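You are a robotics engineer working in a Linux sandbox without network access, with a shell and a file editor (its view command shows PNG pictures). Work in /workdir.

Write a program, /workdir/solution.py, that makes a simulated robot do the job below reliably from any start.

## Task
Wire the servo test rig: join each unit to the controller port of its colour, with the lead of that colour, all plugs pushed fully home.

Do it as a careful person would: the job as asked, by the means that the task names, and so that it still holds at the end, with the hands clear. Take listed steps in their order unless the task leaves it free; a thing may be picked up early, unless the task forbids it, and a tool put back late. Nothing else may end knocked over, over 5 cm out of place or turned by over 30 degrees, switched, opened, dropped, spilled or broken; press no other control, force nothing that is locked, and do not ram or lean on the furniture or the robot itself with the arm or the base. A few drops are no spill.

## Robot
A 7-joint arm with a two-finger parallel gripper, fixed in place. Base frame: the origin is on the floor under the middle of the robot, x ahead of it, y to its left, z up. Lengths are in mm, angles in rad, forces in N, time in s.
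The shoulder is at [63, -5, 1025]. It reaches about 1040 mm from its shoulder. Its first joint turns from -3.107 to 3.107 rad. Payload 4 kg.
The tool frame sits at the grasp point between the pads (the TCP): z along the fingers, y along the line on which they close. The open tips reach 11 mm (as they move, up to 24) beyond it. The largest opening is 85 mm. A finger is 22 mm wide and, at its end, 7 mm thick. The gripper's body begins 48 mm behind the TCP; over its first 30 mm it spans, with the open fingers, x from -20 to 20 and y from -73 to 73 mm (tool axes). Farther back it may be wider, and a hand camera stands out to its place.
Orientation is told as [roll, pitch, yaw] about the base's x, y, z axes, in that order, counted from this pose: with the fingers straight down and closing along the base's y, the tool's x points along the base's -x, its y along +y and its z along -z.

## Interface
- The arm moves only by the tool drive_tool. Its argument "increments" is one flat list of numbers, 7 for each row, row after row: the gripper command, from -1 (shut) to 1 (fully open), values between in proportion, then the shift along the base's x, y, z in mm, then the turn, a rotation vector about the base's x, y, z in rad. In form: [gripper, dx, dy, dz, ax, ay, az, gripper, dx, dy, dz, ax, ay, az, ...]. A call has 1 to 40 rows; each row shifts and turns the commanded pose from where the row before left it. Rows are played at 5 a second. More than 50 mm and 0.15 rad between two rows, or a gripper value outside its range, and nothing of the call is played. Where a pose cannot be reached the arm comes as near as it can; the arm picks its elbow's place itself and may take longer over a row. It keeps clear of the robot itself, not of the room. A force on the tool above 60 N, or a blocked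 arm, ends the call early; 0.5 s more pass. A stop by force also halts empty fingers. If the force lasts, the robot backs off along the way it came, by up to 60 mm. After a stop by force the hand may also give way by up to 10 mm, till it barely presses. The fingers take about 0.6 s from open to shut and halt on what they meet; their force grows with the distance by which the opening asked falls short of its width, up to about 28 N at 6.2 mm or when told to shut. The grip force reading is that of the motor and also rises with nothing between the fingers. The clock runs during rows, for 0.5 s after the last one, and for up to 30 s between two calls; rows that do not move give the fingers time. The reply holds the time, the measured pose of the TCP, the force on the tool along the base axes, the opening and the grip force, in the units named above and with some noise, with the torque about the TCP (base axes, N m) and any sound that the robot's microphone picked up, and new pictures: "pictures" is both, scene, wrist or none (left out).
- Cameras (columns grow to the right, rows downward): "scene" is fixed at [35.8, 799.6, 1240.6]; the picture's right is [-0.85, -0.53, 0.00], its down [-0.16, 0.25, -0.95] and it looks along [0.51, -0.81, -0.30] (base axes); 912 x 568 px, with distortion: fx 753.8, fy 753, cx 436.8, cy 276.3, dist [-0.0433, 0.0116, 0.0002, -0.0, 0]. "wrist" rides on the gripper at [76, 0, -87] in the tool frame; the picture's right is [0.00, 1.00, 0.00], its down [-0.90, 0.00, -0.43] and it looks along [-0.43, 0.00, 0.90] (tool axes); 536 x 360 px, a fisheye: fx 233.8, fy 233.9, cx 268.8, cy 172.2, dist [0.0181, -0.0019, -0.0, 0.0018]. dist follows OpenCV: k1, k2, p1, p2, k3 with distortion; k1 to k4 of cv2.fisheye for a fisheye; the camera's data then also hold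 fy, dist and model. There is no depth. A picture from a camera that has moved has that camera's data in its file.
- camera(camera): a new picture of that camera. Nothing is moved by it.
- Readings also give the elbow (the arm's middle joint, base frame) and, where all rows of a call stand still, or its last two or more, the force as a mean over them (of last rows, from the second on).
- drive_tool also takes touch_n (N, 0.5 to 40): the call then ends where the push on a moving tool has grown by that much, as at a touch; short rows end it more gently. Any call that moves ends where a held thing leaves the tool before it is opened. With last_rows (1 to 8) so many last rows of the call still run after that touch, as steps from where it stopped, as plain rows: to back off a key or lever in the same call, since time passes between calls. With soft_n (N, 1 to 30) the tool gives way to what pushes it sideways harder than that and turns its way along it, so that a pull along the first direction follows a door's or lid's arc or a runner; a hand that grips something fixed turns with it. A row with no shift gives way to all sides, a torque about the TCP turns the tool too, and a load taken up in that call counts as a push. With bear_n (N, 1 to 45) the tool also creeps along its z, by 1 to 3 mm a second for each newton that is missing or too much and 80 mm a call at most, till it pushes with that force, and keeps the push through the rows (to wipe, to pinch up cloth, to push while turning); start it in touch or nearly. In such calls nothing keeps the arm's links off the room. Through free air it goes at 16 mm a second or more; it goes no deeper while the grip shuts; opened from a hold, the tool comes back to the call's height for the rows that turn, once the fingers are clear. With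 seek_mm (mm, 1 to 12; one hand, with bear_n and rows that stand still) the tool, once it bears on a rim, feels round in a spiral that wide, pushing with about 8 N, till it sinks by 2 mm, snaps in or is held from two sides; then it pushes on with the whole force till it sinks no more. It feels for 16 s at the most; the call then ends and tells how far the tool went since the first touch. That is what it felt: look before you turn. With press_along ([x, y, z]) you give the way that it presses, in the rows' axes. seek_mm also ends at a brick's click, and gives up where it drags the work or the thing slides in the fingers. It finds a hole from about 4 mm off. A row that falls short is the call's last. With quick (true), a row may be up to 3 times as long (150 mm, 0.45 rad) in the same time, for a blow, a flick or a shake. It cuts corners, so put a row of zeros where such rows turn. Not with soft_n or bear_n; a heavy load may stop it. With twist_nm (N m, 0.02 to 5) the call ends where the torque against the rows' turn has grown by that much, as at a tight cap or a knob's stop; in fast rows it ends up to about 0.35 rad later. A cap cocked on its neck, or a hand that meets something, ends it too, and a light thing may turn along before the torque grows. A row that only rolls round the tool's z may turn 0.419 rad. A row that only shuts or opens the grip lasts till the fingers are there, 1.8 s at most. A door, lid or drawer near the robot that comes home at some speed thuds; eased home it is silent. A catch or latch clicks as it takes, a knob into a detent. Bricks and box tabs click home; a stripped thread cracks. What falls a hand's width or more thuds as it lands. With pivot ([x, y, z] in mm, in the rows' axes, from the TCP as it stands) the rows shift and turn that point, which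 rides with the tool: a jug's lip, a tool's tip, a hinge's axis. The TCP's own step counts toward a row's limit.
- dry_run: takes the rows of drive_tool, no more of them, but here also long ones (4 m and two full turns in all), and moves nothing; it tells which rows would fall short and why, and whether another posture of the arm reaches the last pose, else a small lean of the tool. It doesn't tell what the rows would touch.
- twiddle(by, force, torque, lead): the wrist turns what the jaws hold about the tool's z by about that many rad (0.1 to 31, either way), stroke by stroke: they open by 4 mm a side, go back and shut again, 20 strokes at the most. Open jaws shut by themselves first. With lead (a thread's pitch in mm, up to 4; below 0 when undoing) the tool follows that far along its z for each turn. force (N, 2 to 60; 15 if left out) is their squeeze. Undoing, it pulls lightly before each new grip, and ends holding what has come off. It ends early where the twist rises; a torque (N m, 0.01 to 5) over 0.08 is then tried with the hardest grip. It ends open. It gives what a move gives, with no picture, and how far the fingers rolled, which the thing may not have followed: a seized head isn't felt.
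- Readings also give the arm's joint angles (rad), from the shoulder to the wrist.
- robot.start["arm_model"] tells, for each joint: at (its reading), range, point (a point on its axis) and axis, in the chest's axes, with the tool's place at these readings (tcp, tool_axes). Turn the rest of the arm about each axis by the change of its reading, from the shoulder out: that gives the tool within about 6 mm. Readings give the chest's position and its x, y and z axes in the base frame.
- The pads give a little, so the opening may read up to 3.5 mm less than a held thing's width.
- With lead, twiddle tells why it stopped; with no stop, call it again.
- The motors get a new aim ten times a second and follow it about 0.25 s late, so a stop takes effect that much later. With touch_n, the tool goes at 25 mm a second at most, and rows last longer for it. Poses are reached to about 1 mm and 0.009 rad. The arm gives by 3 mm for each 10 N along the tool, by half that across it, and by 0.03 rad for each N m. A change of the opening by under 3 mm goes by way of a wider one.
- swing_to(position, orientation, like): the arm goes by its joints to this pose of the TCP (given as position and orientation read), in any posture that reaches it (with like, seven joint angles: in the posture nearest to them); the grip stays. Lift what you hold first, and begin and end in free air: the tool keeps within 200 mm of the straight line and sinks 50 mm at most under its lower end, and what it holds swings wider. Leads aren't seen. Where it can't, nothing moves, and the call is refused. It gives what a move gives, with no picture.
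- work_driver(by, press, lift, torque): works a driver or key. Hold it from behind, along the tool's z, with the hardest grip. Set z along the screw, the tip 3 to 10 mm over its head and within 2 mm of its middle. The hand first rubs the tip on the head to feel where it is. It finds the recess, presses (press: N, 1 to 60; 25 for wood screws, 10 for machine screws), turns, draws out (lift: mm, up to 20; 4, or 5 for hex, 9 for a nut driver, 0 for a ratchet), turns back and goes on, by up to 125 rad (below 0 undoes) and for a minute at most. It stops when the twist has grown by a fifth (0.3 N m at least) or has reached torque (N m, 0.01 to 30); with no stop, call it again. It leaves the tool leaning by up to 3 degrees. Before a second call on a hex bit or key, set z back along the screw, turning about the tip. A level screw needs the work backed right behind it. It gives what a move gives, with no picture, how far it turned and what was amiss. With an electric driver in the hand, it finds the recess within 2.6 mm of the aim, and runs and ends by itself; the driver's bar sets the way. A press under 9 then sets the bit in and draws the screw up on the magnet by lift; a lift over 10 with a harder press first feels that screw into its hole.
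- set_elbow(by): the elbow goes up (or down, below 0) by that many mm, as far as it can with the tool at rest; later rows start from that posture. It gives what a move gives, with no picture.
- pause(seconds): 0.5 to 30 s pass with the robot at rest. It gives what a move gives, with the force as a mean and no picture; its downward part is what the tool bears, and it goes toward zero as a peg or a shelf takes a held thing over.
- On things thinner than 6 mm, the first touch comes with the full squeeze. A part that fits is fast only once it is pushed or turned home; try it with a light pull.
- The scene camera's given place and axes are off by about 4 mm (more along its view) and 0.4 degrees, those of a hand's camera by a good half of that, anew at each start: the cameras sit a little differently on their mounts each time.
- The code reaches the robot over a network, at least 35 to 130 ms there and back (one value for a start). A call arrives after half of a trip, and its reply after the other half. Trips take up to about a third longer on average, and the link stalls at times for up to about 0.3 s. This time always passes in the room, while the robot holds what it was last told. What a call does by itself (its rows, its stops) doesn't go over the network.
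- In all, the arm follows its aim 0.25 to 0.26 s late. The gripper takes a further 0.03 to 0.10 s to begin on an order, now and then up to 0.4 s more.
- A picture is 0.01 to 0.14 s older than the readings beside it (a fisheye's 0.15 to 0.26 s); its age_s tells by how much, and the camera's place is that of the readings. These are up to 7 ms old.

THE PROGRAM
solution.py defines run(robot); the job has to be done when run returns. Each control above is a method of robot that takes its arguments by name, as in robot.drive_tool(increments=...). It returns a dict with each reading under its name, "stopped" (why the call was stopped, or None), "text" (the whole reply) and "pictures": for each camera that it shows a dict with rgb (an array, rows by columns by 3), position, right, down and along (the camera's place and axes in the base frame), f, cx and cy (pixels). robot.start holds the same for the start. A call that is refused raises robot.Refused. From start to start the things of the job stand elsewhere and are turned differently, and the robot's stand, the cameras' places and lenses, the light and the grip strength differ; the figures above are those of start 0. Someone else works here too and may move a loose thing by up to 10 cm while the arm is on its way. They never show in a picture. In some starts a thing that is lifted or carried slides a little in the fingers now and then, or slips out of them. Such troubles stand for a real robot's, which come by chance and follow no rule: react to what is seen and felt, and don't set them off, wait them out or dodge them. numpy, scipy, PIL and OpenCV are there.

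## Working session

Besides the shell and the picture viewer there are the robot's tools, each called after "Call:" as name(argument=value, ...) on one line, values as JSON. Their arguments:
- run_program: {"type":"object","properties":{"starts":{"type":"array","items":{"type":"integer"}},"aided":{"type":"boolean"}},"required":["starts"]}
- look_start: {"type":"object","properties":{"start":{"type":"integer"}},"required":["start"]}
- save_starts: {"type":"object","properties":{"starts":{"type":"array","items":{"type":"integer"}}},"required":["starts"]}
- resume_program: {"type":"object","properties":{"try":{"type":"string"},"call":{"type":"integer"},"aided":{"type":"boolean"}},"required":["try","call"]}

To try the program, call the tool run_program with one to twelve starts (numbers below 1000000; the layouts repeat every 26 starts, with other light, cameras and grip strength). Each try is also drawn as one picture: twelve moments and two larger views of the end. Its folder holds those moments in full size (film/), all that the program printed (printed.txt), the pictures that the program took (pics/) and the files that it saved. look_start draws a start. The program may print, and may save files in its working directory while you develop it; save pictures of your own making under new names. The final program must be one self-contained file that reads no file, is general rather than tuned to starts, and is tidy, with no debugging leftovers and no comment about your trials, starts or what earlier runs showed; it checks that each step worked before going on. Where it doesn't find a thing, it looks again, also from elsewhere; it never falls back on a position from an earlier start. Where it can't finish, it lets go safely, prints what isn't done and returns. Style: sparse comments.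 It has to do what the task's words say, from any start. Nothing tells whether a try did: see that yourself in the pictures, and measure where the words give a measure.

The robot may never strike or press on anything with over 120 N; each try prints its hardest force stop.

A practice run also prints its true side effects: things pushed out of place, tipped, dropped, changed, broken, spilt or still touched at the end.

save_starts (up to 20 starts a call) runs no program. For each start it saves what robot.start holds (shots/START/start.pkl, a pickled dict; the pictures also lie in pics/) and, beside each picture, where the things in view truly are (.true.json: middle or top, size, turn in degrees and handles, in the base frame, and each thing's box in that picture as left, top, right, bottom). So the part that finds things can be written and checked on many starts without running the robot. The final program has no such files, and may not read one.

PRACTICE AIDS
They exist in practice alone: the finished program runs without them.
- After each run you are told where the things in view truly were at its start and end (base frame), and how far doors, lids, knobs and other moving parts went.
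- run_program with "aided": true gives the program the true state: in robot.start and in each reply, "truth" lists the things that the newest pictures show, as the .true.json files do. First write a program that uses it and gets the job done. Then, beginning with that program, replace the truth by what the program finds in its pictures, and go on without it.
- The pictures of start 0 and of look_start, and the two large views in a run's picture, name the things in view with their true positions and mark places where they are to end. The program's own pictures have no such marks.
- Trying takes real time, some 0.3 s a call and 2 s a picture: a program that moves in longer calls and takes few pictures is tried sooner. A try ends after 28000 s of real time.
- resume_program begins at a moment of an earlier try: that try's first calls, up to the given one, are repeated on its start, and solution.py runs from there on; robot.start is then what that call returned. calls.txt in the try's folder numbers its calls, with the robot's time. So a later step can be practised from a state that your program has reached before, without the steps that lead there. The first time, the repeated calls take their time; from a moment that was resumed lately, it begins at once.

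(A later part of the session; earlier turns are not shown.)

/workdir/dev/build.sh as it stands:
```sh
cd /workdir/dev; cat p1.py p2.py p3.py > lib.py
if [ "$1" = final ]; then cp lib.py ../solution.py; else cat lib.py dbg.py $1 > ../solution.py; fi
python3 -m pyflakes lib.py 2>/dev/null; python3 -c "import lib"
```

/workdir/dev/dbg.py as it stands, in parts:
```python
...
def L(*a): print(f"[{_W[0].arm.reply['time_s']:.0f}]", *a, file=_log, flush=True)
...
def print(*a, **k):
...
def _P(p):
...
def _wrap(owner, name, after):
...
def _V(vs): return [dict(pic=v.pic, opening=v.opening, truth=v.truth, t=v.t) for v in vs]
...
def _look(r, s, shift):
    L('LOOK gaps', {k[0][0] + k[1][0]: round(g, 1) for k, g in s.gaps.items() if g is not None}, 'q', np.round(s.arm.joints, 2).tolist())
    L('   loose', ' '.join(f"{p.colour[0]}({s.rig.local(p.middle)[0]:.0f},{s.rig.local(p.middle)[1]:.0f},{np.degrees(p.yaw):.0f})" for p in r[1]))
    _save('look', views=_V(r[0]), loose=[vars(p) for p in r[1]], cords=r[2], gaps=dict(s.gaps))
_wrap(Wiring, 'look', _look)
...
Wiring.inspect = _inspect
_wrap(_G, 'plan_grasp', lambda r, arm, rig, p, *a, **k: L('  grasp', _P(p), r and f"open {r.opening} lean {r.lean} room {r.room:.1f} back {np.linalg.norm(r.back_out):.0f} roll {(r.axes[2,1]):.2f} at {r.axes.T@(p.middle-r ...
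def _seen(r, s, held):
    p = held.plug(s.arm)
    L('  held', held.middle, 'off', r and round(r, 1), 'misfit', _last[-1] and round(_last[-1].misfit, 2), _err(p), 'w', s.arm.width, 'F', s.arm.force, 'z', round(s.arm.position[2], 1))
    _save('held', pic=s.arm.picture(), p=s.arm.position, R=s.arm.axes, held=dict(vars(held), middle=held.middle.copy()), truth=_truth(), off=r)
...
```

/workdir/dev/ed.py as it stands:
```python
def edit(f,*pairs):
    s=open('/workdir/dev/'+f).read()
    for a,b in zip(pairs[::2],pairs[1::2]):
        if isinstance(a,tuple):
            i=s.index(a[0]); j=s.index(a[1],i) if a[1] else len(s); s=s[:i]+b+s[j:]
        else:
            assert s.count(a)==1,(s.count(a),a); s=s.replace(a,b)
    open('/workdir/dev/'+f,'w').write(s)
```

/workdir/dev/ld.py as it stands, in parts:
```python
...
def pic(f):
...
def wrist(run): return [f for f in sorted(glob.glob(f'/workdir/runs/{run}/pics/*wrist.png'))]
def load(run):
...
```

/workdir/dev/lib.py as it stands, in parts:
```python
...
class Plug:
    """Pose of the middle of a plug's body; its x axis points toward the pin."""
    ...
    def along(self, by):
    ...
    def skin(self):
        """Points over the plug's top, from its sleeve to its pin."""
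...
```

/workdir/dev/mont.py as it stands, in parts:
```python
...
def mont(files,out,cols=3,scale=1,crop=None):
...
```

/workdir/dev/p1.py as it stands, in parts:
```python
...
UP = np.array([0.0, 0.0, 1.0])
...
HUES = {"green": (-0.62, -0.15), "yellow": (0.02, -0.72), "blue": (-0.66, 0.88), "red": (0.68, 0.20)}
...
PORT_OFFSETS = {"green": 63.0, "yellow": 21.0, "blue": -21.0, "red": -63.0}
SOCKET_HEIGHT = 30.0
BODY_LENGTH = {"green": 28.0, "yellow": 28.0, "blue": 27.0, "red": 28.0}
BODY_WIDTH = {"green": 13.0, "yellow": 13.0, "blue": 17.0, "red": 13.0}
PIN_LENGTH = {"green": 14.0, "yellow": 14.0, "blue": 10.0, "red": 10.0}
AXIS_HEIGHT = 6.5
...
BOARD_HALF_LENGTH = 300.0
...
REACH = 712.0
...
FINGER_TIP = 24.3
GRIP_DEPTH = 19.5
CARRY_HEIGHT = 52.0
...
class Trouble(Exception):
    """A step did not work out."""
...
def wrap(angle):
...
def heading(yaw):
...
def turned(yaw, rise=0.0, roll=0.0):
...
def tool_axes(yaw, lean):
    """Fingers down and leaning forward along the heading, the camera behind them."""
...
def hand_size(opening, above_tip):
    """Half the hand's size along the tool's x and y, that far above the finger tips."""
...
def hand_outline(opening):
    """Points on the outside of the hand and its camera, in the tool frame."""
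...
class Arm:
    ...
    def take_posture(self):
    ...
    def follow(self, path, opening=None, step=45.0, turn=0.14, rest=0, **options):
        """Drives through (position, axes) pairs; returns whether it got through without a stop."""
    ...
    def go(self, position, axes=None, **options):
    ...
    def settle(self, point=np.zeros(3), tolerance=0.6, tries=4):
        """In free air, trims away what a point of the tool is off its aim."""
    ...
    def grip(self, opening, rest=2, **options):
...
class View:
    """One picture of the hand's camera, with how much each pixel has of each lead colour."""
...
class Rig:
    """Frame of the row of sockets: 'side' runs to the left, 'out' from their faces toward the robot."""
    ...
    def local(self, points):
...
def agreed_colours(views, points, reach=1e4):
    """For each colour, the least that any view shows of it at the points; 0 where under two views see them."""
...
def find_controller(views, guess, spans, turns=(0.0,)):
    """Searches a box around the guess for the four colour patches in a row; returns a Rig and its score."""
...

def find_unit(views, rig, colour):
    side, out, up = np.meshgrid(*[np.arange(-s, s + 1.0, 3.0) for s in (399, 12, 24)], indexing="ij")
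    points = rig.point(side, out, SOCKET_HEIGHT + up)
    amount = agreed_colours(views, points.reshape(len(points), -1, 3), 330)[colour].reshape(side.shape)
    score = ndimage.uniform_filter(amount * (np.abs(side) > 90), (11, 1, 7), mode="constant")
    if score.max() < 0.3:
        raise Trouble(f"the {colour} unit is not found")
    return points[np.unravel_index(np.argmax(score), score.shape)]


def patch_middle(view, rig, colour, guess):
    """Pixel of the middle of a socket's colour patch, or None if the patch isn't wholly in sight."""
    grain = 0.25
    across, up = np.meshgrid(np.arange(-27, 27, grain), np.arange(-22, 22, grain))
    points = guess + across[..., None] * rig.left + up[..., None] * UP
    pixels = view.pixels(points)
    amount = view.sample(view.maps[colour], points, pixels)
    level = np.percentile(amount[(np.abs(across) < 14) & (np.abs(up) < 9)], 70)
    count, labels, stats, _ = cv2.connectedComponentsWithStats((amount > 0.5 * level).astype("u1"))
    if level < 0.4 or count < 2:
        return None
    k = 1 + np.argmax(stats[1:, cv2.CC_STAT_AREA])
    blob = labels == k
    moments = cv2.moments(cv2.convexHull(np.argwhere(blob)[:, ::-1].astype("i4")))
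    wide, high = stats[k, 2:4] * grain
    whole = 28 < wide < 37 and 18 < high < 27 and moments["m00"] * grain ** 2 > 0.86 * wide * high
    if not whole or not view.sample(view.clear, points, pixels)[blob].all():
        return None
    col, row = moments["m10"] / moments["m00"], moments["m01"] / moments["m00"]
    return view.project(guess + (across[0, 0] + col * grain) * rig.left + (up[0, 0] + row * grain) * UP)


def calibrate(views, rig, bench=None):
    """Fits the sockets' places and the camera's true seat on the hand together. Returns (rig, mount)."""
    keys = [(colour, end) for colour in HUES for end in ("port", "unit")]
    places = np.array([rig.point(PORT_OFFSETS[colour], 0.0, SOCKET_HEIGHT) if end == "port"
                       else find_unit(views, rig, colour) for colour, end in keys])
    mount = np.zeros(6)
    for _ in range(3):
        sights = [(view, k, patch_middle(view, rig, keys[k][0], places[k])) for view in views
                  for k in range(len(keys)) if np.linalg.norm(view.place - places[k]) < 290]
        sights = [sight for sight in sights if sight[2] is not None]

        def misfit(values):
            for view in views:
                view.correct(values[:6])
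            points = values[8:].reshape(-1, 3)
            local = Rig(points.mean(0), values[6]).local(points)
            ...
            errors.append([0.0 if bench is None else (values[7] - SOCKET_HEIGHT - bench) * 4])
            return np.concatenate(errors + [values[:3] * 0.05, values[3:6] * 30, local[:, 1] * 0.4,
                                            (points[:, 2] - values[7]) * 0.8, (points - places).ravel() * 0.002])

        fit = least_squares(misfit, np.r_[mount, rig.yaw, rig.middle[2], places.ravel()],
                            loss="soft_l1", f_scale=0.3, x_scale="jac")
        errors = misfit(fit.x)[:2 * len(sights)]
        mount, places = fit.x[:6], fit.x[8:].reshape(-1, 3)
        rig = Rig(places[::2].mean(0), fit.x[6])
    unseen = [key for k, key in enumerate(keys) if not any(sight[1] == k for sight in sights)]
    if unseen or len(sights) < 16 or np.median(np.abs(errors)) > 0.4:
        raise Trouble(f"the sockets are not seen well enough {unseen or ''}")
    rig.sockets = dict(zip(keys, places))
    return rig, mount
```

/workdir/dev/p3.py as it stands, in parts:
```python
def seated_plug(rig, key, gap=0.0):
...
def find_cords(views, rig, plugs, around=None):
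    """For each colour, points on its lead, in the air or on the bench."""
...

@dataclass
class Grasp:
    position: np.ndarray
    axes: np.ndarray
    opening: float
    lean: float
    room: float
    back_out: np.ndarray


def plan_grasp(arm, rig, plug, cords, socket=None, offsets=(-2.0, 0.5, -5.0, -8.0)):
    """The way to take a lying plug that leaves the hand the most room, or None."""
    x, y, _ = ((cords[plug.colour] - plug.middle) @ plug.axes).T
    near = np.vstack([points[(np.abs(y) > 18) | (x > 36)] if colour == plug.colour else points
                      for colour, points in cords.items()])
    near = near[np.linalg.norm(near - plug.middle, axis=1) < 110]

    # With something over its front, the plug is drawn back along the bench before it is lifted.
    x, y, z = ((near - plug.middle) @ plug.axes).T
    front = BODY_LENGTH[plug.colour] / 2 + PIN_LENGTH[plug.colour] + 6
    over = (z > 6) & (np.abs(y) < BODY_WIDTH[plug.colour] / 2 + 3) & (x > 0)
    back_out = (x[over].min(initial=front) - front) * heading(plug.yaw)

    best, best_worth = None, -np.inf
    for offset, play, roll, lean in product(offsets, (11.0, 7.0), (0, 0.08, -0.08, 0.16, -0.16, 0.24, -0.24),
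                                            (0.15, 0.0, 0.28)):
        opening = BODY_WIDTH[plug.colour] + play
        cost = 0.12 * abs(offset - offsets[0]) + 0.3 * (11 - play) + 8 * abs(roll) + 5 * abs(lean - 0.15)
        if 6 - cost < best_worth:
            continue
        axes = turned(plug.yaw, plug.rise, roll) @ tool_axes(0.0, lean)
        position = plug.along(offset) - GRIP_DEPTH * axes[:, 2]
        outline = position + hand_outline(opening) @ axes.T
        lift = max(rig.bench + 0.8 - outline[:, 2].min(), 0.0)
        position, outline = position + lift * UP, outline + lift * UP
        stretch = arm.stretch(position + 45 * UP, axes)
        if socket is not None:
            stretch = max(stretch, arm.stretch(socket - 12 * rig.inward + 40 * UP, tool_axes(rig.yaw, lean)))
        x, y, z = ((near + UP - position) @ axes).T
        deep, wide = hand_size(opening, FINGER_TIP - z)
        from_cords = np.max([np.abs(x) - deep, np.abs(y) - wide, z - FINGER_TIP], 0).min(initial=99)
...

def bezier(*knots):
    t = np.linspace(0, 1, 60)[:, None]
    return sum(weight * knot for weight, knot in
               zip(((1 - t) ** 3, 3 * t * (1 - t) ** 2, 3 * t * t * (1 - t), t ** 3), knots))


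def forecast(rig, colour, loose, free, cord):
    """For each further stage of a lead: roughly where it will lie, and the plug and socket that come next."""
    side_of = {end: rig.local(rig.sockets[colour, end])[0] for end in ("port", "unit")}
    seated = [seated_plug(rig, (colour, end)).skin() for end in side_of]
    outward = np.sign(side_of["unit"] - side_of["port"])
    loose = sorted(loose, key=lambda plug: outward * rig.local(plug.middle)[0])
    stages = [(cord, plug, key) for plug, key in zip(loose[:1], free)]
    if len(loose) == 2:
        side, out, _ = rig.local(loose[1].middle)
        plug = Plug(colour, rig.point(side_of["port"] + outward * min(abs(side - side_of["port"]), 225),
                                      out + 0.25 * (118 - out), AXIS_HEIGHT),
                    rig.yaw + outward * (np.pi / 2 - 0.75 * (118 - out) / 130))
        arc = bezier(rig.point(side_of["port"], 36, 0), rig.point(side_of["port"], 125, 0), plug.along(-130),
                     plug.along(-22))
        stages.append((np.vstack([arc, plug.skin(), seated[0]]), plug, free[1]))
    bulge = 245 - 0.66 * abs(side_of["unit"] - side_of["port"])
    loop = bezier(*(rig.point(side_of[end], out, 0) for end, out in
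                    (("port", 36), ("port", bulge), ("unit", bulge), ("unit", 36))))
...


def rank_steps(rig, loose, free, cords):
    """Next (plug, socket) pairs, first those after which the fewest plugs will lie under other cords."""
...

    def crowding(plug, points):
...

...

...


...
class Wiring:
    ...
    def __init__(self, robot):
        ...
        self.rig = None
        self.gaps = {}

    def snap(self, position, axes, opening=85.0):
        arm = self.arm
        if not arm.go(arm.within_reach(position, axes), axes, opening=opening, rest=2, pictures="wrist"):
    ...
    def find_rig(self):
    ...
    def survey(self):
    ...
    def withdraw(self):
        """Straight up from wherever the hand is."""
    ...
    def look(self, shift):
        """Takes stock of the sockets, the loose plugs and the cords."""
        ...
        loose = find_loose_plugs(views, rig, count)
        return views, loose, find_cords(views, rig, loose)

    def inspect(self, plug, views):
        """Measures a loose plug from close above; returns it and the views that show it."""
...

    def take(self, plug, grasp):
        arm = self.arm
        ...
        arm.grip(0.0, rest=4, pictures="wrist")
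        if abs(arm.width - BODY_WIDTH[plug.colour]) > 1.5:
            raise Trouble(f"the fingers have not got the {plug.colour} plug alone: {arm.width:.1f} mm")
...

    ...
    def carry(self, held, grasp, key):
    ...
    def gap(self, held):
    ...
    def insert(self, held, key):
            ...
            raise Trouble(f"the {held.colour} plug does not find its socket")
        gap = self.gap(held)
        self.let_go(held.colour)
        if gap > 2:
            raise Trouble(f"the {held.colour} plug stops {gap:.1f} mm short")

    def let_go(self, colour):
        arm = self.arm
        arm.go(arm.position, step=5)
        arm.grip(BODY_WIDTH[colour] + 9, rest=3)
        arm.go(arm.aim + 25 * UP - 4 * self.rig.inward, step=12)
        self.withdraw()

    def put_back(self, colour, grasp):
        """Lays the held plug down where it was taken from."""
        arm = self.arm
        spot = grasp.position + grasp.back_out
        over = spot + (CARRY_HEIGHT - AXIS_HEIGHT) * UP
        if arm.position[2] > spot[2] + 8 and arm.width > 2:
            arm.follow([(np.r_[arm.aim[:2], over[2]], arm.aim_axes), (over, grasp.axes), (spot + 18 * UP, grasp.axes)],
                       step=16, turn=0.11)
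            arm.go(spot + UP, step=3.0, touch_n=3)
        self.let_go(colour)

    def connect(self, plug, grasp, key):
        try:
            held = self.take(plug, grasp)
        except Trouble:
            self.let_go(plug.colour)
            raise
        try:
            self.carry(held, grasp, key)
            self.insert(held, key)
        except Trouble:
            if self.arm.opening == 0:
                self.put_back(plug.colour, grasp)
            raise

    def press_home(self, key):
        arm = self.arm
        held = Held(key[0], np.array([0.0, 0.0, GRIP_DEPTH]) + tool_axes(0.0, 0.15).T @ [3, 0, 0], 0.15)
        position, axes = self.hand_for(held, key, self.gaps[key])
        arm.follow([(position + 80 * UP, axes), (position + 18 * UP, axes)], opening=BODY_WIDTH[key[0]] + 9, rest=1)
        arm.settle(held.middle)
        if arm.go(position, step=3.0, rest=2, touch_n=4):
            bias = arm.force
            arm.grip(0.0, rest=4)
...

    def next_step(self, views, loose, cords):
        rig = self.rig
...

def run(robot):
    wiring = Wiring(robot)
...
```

View /tmp/c.png

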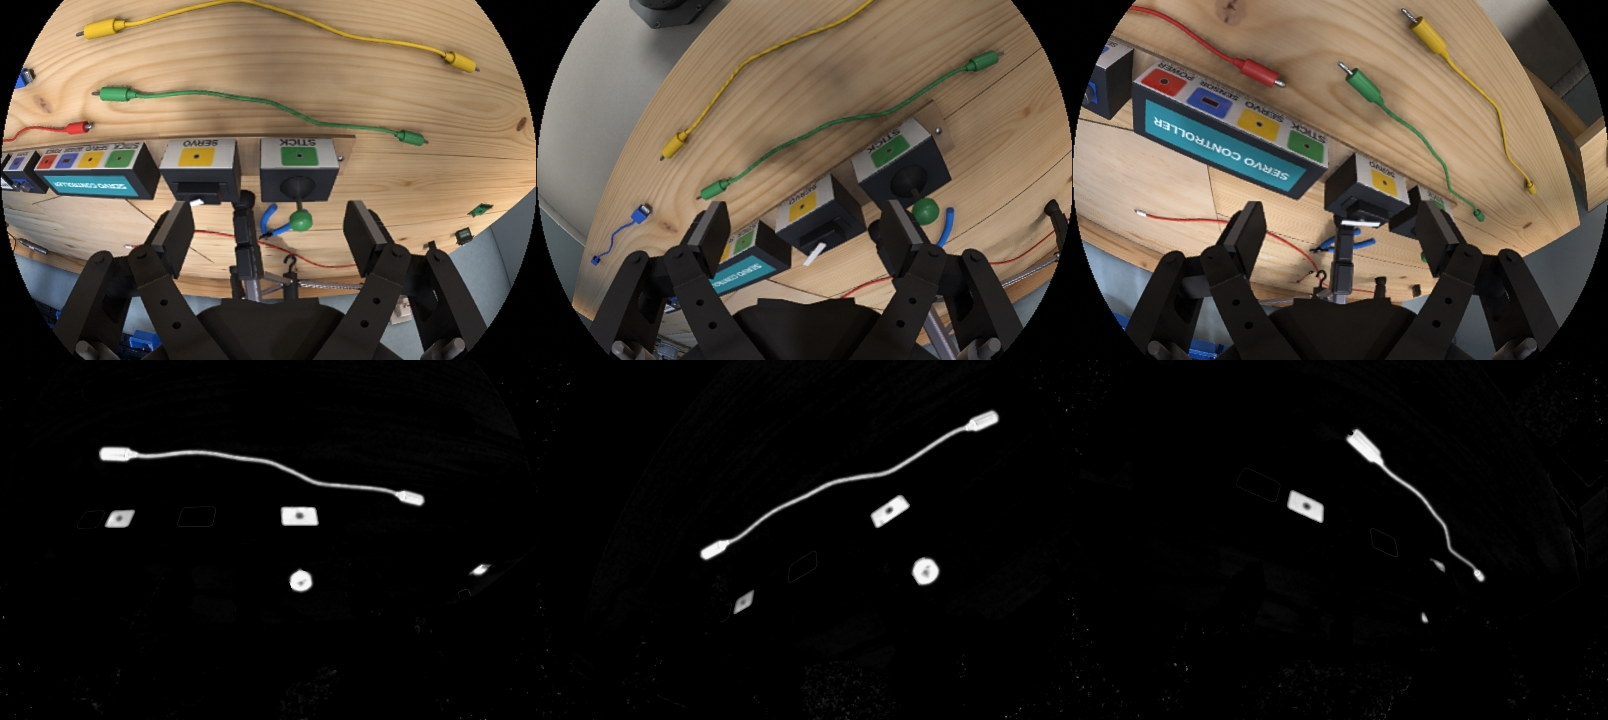

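```bash
cd /workdir/dev; python3 - <<'E'
from ed import edit
edit('p1.py',('def find_unit','def patch_middle'),'''def find_unit(views, rig, colour):
    side, up = np.meshgrid(np.arange(-BOARD_HALF_LENGTH, BOARD_HALF_LENGTH), np.arange(-8.0, 9.0, 2.0))
    amount = agreed_colours(views, rig.point(side, 0.0, SOCKET_HEIGHT + up), 330)[colour].mean(0)
    score = ndimage.uniform_filter1d(amount * (np.abs(side[0]) > 90), 31)
    if score.max() < 0.25:
        raise Trouble(f"the {colour} unit is not found")
    return rig.point(side[0, np.argmax(score)], 0.0, SOCKET_HEIGHT)


''',
('    keys = [(colour, end) for','        sights = [(view, k,'),'''    keys = [(colour, "port") for colour in HUES]
    places = np.array([rig.point(PORT_OFFSETS[colour], 0.0, SOCKET_HEIGHT) for colour in HUES])
    mount = np.zeros(6)
    for turn in range(4):
        if turn == 2:
            keys += [(colour, "unit") for colour in HUES]
            places = np.vstack([places, *(find_unit(views, rig, colour) for colour in HUES)])
''','places[::2].mean(0)','places[:4].mean(0)')
edit('p3.py',('@dataclass\nclass Grasp','def bezier'),'''@dataclass
class Stock:
    """What one round of pictures shows before the rig."""
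    views: list
    loose: list
    seated: list
    cords: dict

    def others(self, plug):
        return np.vstack([points for colour, points in self.cords.items() if colour != plug.colour])


@dataclass
class Grasp:
    position: np.ndarray
    axes: np.ndarray
    opening: float
    lean: float
    room: float
    back_out: np.ndarray


def hand_room(position, axes, opening, points):
    """How far the points are from being under the hand."""
    x, y, z = ((points + UP - position) @ axes).T
    deep, wide = hand_size(opening, FINGER_TIP - z)
    return np.max([np.abs(x) - deep, np.abs(y) - wide, z - FINGER_TIP], 0).min(initial=99)


def plan_grasp(arm, rig, plug, stock, socket=None, offsets=(-2.0, 0.5, -5.0, -8.0)):
    """The way to take a lying plug that leaves the hand the most room, or None."""
    own = stock.cords[plug.colour]
    x, y, _ = ((own - plug.middle) @ plug.axes).T
    cords = np.vstack([stock.others(plug), own[(np.abs(y) > 18) | (x > 36)]])
    cords = cords[np.linalg.norm(cords - plug.middle, axis=1) < 110]
    solids = np.vstack([np.zeros((0, 3))] + [other.skin() for other in stock.seated]
                       + [other.skin() for other in stock.loose if other.colour != plug.colour])
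    x, y, z = ((cords - plug.middle) @ plug.axes).T
    width, front = BODY_WIDTH[plug.colour], BODY_LENGTH[plug.colour] / 2 + PIN_LENGTH[plug.colour] + 6

    # With something over its front, the plug is drawn back along the bench before it is lifted.
    over = (z > 6) & (np.abs(y) < width / 2 + 3) & (x > 0)
    back_out = (x[over].min(initial=front) - front) * heading(plug.yaw)

    # Each way: offset along the plug, play of the fingers, roll, lean and height of the tips over the bench.
    ways = list(product(offsets, (11.0, 7.0), (0, 0.08, -0.08, 0.16, -0.16, 0.24, -0.24), (0.15, 0.0, 0.28), [0.8]))
    if socket is not None:
        ways += product(offsets, [7.0], [0], [0.0], [4.3])
    best, best_worth = None, -np.inf
    for offset, play, roll, lean, floor in ways:
        cost = (0.12 * abs(offset - offsets[0]) + 0.3 * (11 - play) + 5 * abs(lean - 0.15)
                + abs(roll) * (30 if plug.colour == "blue" else 10))
        if 5 - cost < best_worth:
            continue
        axes = turned(plug.yaw, plug.rise, roll) @ tool_axes(0.0, lean)
        position = plug.along(offset) - GRIP_DEPTH * axes[:, 2]
        outline = position + hand_outline(width + play) @ axes.T
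        lift = max(rig.bench + floor - outline[:, 2].min(), 0.0)
        position, outline = position + lift * UP, outline + lift * UP
        stretch = arm.stretch(position + 20 * UP, axes)
        if socket is not None:
            stretch = max(stretch, arm.stretch(socket - 12 * rig.inward + 20 * UP, tool_axes(rig.yaw, lean)))
        from_rig = min(rig.room(outline), rig.room(outline + back_out))
        room = min(hand_room(position, axes, width + play, cords), from_rig - 1)
        if floor > 4 and room < -1.5:
            # Tips that stay higher than a cord is thick only press it down; it must not get between them.
            pinched = (np.abs(x - offset) < 12) & (np.abs(y) < (width + play) / 2 + 1) & (z > 2)
            room = room if pinched.any() else -1.5
        worth = min(room, 5) - cost - 1.2 * lift - 0.3 * max(stretch - REACH, 0)
        if (worth > best_worth and lift < 2.8 and room >= -1.5 and from_rig > 0.5 and stretch < REACH + 15
                and hand_room(position, axes, width + play, solids) > 0):
            best, best_worth = Grasp(position, axes, width + play, lean, room, back_out), worth
    return best


def openness(plug, points):
    """How far the points keep from where the fingers take a plug, and from the way up of its pin."""
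    x, y, _ = ((points - plug.middle) @ turned(plug.yaw)).T
    at_grip = np.maximum(np.abs(x + 2) - 12, np.abs(y) - 20)
    at_pin = np.maximum(np.abs(x - 20) - 10, np.abs(y) - 8)
    return np.minimum(at_grip, at_pin + 6).min(initial=99)


def trace_cord(plug, cord, steps):
    """Follows a cord away from its plug in steps of 10 mm: (point, heading back to the plug, whether seen there)."""
    point, yaw = plug.along(-20), plug.yaw
    for _ in range(steps):
        near = cord[np.linalg.norm((cord - point + 10 * heading(yaw))[:, :2], axis=1) < 7]
        if len(near):
            back = point - near.mean(0)
            yaw += np.clip(wrap(np.arctan2(back[1], back[0]) - yaw), -0.5, 0.5)
        point = point - 10 * heading(yaw)
        yield point, yaw, len(near) > 0


def plan_tow(arm, rig, plug, stock):
    """A grasp on a plug's lead and a shift along the bench that bring the plug into the open, or None."""
    spots = [(plug.along(by), plug.yaw) for by in (0, 14, -16)]
    spots += [(np.r_[point[:2], rig.bench + 5], yaw)
              for point, yaw, seen in trace_cord(plug, stock.cords[plug.colour], 16) if seen]
    others = stock.others(plug)
    raised = others[rig.local(others)[:, 2] > 12]
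    anchors = [other.middle for other in stock.seated if other.colour == plug.colour]
    best, best_worth = None, -np.inf
    for point, yaw in spots:
        facing = rig.yaw + wrap(2 * (yaw - rig.yaw)) / 2
        grasp = plan_grasp(arm, rig, Plug(plug.colour, point, facing), stock, offsets=(0.0,))
        if grasp is None or grasp.room < 0.5:
            continue
        distance = np.linalg.norm(point - plug.middle)
        outline = grasp.position + hand_outline(grasp.opening) @ grasp.axes.T
        for turn, length in product(np.arange(-4, 4) * np.pi / 4 if distance < 50 else (-0.4, 0, 0.4), (20, 35, 50, 65)):
            shift = -length * heading(yaw + turn)
            moved = replace(plug, middle=plug.middle + (shift if distance < 50 else -length * heading(plug.yaw)))
            side, out, _ = rig.local(moved.middle)
            room = min(openness(moved, others), rig.room(moved.skin()) - 22, 150 - out, 480 - abs(side), 12)
            swept = min(hand_room(grasp.position + part * shift, grasp.axes, 6.0, raised) for part in (0.3, 0.65, 1))
            strain = sum(abs(np.linalg.norm(moved.middle - anchor) - min(np.linalg.norm(plug.middle - anchor), 215))
                         for anchor in anchors)
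            worth = room + min(grasp.room, 5) - 0.06 * length - 0.04 * distance - 0.08 * strain
            if worth > best_worth and swept > 0 and rig.room(outline + shift) > 1 and rig.local(point + shift)[1] < 155:
                best, best_worth = (grasp, shift), worth
    return best


''',
('def rank_steps','@dataclass\nclass Held'),'''def rank_steps(rig, stock, free):
    """Next (plug, socket) pairs, first those after which the fewest plugs will lie under other leads."""
    leads = [forecast(rig, colour, [plug for plug in stock.loose if plug.colour == colour],
                      [key for key in free if key[0] == colour], stock.cords[colour]) for colour in HUES]

    @lru_cache(None)
    def hindrance(k, stage, other, other_stage):
        _, plug, key = leads[k][stage]
        points = leads[other][other_stage][0]
        way = np.linspace(plug.middle, rig.sockets[key] - 55 * rig.inward, 25)[:, None, :2]
        crossed = other_stage > 0 and stage == 0 and (np.linalg.norm(way - points[:, :2], axis=2) < 5).any()
        return np.logaddexp(0, 1 - openness(plug, points) / 4) + 0.5 * crossed

    @lru_cache(None)
    def options(state):
        found = []
        for k, stage in enumerate(state):
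            if leads[k][stage][1] is not None:
                cost = sum(hindrance(k, stage, j, state[j]) for j in range(len(leads)) if j != k)
                later = options(state[:k] + (stage + 1,) + state[k + 1:])
                found.append((cost + (later[0][0] if later else 0.0), k))
        return sorted(found)

    return [leads[k][0][1:] for _, k in options((0,) * len(leads))]


''',
'''    stages = [(cord, plug, key) for''','''    if len(loose) < len(free) and loose and outward * (rig.local(loose[0].middle)[0] - side_of["unit"]) > 0:
        free = free[1:]
    stages = [(cord, plug, key) for''',
'''        self.gaps = {}

    def snap''','''        self.gaps = {}
        self.failures = dict.fromkeys(HUES, 0)

    def snap''',
'''        return views, loose, find_cords(views, rig, loose)
''','''        seated = [seated_plug(rig, key, gap) for key, gap in self.gaps.items() if gap is not None]
        return Stock(views, loose, seated, find_cords(views, rig, loose))
''',
('    def take(self','        if abs(arm.width - BODY_WIDTH[plug'),'''    def close_on(self, grasp):
        arm = self.arm
        arm.follow([(np.r_[grasp.position[:2], arm.aim[2]], grasp.axes), (grasp.position + 36 * UP, grasp.axes)],
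                   opening=grasp.opening, step=30, rest=1)
        arm.settle(np.array([0, 0, GRIP_DEPTH]), tolerance=0.8)
        if not arm.go(grasp.position, step=3.6, rest=1, touch_n=4) and arm.position[2] > grasp.position[2] + 1.5:
            raise Trouble("something is in the way of the fingers")
        arm.grip(0.0, rest=4, pictures="wrist")

    def take(self, plug, grasp):
        arm = self.arm
        self.close_on(grasp)
''',
('    def let_go','    def press_home'),'''    def let_go(self, colour):
        arm = self.arm
        arm.go(arm.position, step=5)
        if arm.opening == 0:
            arm.grip(BODY_WIDTH[colour] + 9, rest=3)
        arm.go(arm.aim + 25 * UP, step=12)
        self.withdraw()

    def put_back(self, grasp):
        """Lowers a carried plug to where it was taken from."""
        arm = self.arm
        spot = grasp.position + grasp.back_out
        over = spot + (CARRY_HEIGHT - AXIS_HEIGHT) * UP
        if arm.opening == 0 and arm.position[2] > spot[2] + 10 and arm.width > 2:
            arm.follow([(np.r_[arm.aim[:2], over[2]], arm.aim_axes), (over, grasp.axes), (spot + 18 * UP, grasp.axes)],
                       step=16, turn=0.11)
            arm.go(spot + UP, step=3.0, touch_n=3)

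    def connect(self, plug, grasp, key):
        try:
            held = self.take(plug, grasp)
            self.carry(held, grasp, key)
            self.insert(held, key)
        except Trouble:
            self.put_back(grasp)
            raise
        finally:
            self.let_go(plug.colour)

    def tow(self, plug, stock):
        """Drags a plug that can't be taken into the open, by its cord if need be. Returns whether there was a way."""
        arm, rig = self.arm, self.rig
        plan = plan_tow(arm, rig, plug, stock)
        if plan is None:
            return False
        grasp, shift = plan
        print(f"moving the {plug.colour} plug into the open")
        lift = 7 if openness(plug, stock.others(plug)) < 0 else 18
        yaw = wrap(plug.yaw - rig.yaw)
        axes = turned(np.clip(yaw, -2.0, 2.0) - yaw) @ grasp.axes
        try:
            self.close_on(grasp)
            if arm.width < 1:
                raise Trouble(f"the fingers have missed the {plug.colour} lead")
            end = grasp.position + shift
            arm.follow([(grasp.position + lift * UP, grasp.axes), (end + lift * UP, axes), (end + 2 * UP, axes)],
                       step=5, touch_n=5)
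        finally:
            self.let_go(plug.colour)
        return True

''',
'''        gap = self.gap(held)
        self.let_go(held.colour)
        if gap > 2:
''','''        gap = self.gap(held)
        if gap > 2:
            self.let_go(held.colour)
''',
('    def next_step','def run(robot'),'''    def next_step(self, stock):
        arm, rig = self.arm, self.rig
        for plug, key in rank_steps(rig, stock, [key for key, gap in self.gaps.items() if gap is None]):
            self.failures[plug.colour] += 1
            takeable = self.failures[plug.colour] % 3 and abs(wrap(plug.yaw - rig.yaw)) < 2.5
            if takeable and plan_grasp(arm, rig, plug, stock, rig.sockets[key]):
                others = [other for other in stock.loose if other is not plug]
                plug, views = self.inspect(plug, stock.views)
                close = replace(stock, cords=find_cords(views, rig, others, plug.middle))
                grasp = plan_grasp(arm, rig, plug, close, rig.sockets[key])
                if grasp is not None:
                    self.connect(plug, grasp, key)
                    self.failures[plug.colour] = 0
                    return
                self.withdraw()
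            if self.tow(plug, stock):
                return

        # A plug that shows nowhere is looked for at the far end of its cord.
        for seated in stock.seated:
            if not any(other.colour == seated.colour and other is not seated for other in stock.seated + stock.loose):
                self.failures[seated.colour] += 1
                *_, (point, yaw, _) = trace_cord(seated, stock.cords[seated.colour], 26)
                plug = Plug(seated.colour, np.r_[point[:2], rig.bench + AXIS_HEIGHT], wrap(yaw + np.pi))
                if self.failures[seated.colour] > 1 and self.tow(plug, stock):
                    return
        raise Trouble("no loose plug can be taken")

    def work(self):
        self.arm.take_posture()
        self.find_rig()
        self.survey()
        setbacks = 0
        for _ in range(30):
            try:
                stock = self.look((0.0, 40.0, -40.0)[setbacks % 3])
                proud = [key for key, gap in self.gaps.items() if gap is not None and gap > 2]
                if proud:
                    setbacks += 1
                    self.press_home(proud[0])
                elif None in self.gaps.values():
                    self.next_step(stock)
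                else:
                    return
            except Trouble as trouble:
                print(trouble)
                setbacks += 1
                self.withdraw()
        raise Trouble("too many setbacks")


''')
edit('dbg.py','for p in r[1]))','for p in r.loose))',"views=_V(r[0]), loose=[vars(p) for p in r[1]], cords=r[2]","views=_V(r.views), loose=[vars(p) for p in r.loose], cords=r.cords",
"lambda r, arm, rig, p, *a, **k: L(","lambda r, arm, rig, p, *a, **k: k or L(",
"def _seen(","""_wrap(_G, 'plan_tow', lambda r, arm, rig, p, st: L('  TOW', _P(p), r and (rig.local(r[0].position), 'room', round(r[0].room, 1), 'shift side,out', rig.local(rig.middle + r[1])[:2])))
_wrap(Wiring, 'close_on', lambda r, s, g: L('  closed', s.arm.width, s.arm.position - g.position))
def _seen(""")
E
sh build.sh
cat >> ld.py <<'E'
class FakeArm:
    shoulder=np.array([63,0,1025.]); stretch=Arm.stretch
def stock(d,rig,m=None):
    return Stock(views(d,m) if m is not None else [],[Plug(**p) for p in d['loose']],[seated_plug(rig,k,g) for k,g in d['gaps'].items() if g is not None],d['cords'])
E
python3 - <<'E'
from ld import *
import time
for r in sorted(glob.glob('../runs/00[89]_*')):
    r=r.split('/')[-1]; D,rig,m=load(r); F=wrist(r); V=[View(pic(f),np.zeros(6)) for f in F[3:10]]
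    g,sc=find_controller(V[2:5],Rig(rig.middle+[2,-2,-6],0),(24,24,15),np.arange(-2,3)*.06); g2,m2=calibrate(V,g,rig.bench); print(r,g.middle-rig.middle,max(np.abs(g2.sockets[k]-rig.sockets[k]).max() for k in rig.sockets).round(1),end='; ')
ims=[]; print()
for r in ('009_start6','009_start10','009_start1'):
    D,rig,m=load(r)
    for d in [d for d in D if d['kind']=='look'][:9]:
        S=stock(d,rig); t=time.time(); st=rank_steps(rig,S,[k for k,g in d['gaps'].items() if g is None]); 
        if not st: continue
        im=plan(d,rig,.9); any_=False
        def px(P): l=rig.local(P); return (int((500-l[0])*.9),int((l[1]+20)*.9))
        for p,k in st:
            g=plan_grasp(FakeArm(),rig,p,S,rig.sockets[k])
            if g is None or g.room==-1.5:
                tw=plan_tow(FakeArm(),rig,p,S); any_=True
                if tw: a=tw[0].position; cv2.arrowedLine(im,px(a),px(a+tw[1]),(255,0,255),2)
                print(r,d['t'],p.colour,g and g.room,tw is not None,round(time.time()-t,1))
        if any_: ims.append(im)
    d=[d for d in D if d['kind']=='look'][0]; print([p.colour for p,k in rank_steps(rig,stock(d,rig),list(d['gaps']))])
mont(ims[::1][:16],'/tmp/b.png',2)
E
```

```text
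008_start0 [-10.  -2.   9.] 0.0; 008_start2 [ 5. -2. -9.] 1.1; 008_start23 [-1. -2.  0.] 0.6; 009_start1 [2. 1. 0.] 0.0; 009_start10 [-1. -2.  0.] 0.1; 009_start11 [-4.  1.  6.] 0.1; 009_start12 [ 17.  -5. -18.] 0.1; 009_start13 [ 2. -2. -6.] 0.9; 009_start3 [ 2. -2. -3.] 0.1; 009_start4 [ 2.  1. -3.] 0.0; 009_start5 [ 5. -2. -3.] 0.1; 009_start6 [2. 1. 0.] 0.0; 009_start7 [-1.  1.  0.] 0.2; 009_start8 [ 11.   1. -15.] 0.3; 009_start9 [-1. -2.  0.] 0.2; 
009_start6 253.3 yellow None True 1.0
009_start6 253.3 green None False 2.2
009_start6 300.6 yellow None False 1.2
009_start6 300.6 green None False 2.5
009_start6 347.8 green -1.5 True 1.0
009_start6 397.5 green -1.5 True 0.8
009_start6 422.6 green -1.5 True 0.7
['red', 'yellow', 'blue', 'green']
009_start10 109.2 green None True 1.4
009_start10 157.2 green None True 1.5
009_start10 217.1 green None True 2.4
009_start10 217.1 red None True 3.8
009_start10 264.7 green None True 2.1
009_start10 313.6 green None True 2.5
009_start10 363.3 green None True 1.6
009_start10 413.8 green None True 1.5
009_start10 429.5 green None True 1.7
['yellow', 'blue', 'red', 'green']
009_start1 108.4 blue None True 1.6
009_start1 159.7 blue None True 0.9
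009_start1 159.7 green None True 1.7
009_start1 211.6 green None True 1.2
009_start1 211.6 blue None True 2.2
009_start1 257.7 green None True 1.0
009_start1 355.0 green None True 0.9
009_start1 406.5 green None True 1.1
009_start1 421.3 green None True 2.0
['red', 'blue', 'green', 'yellow']
```

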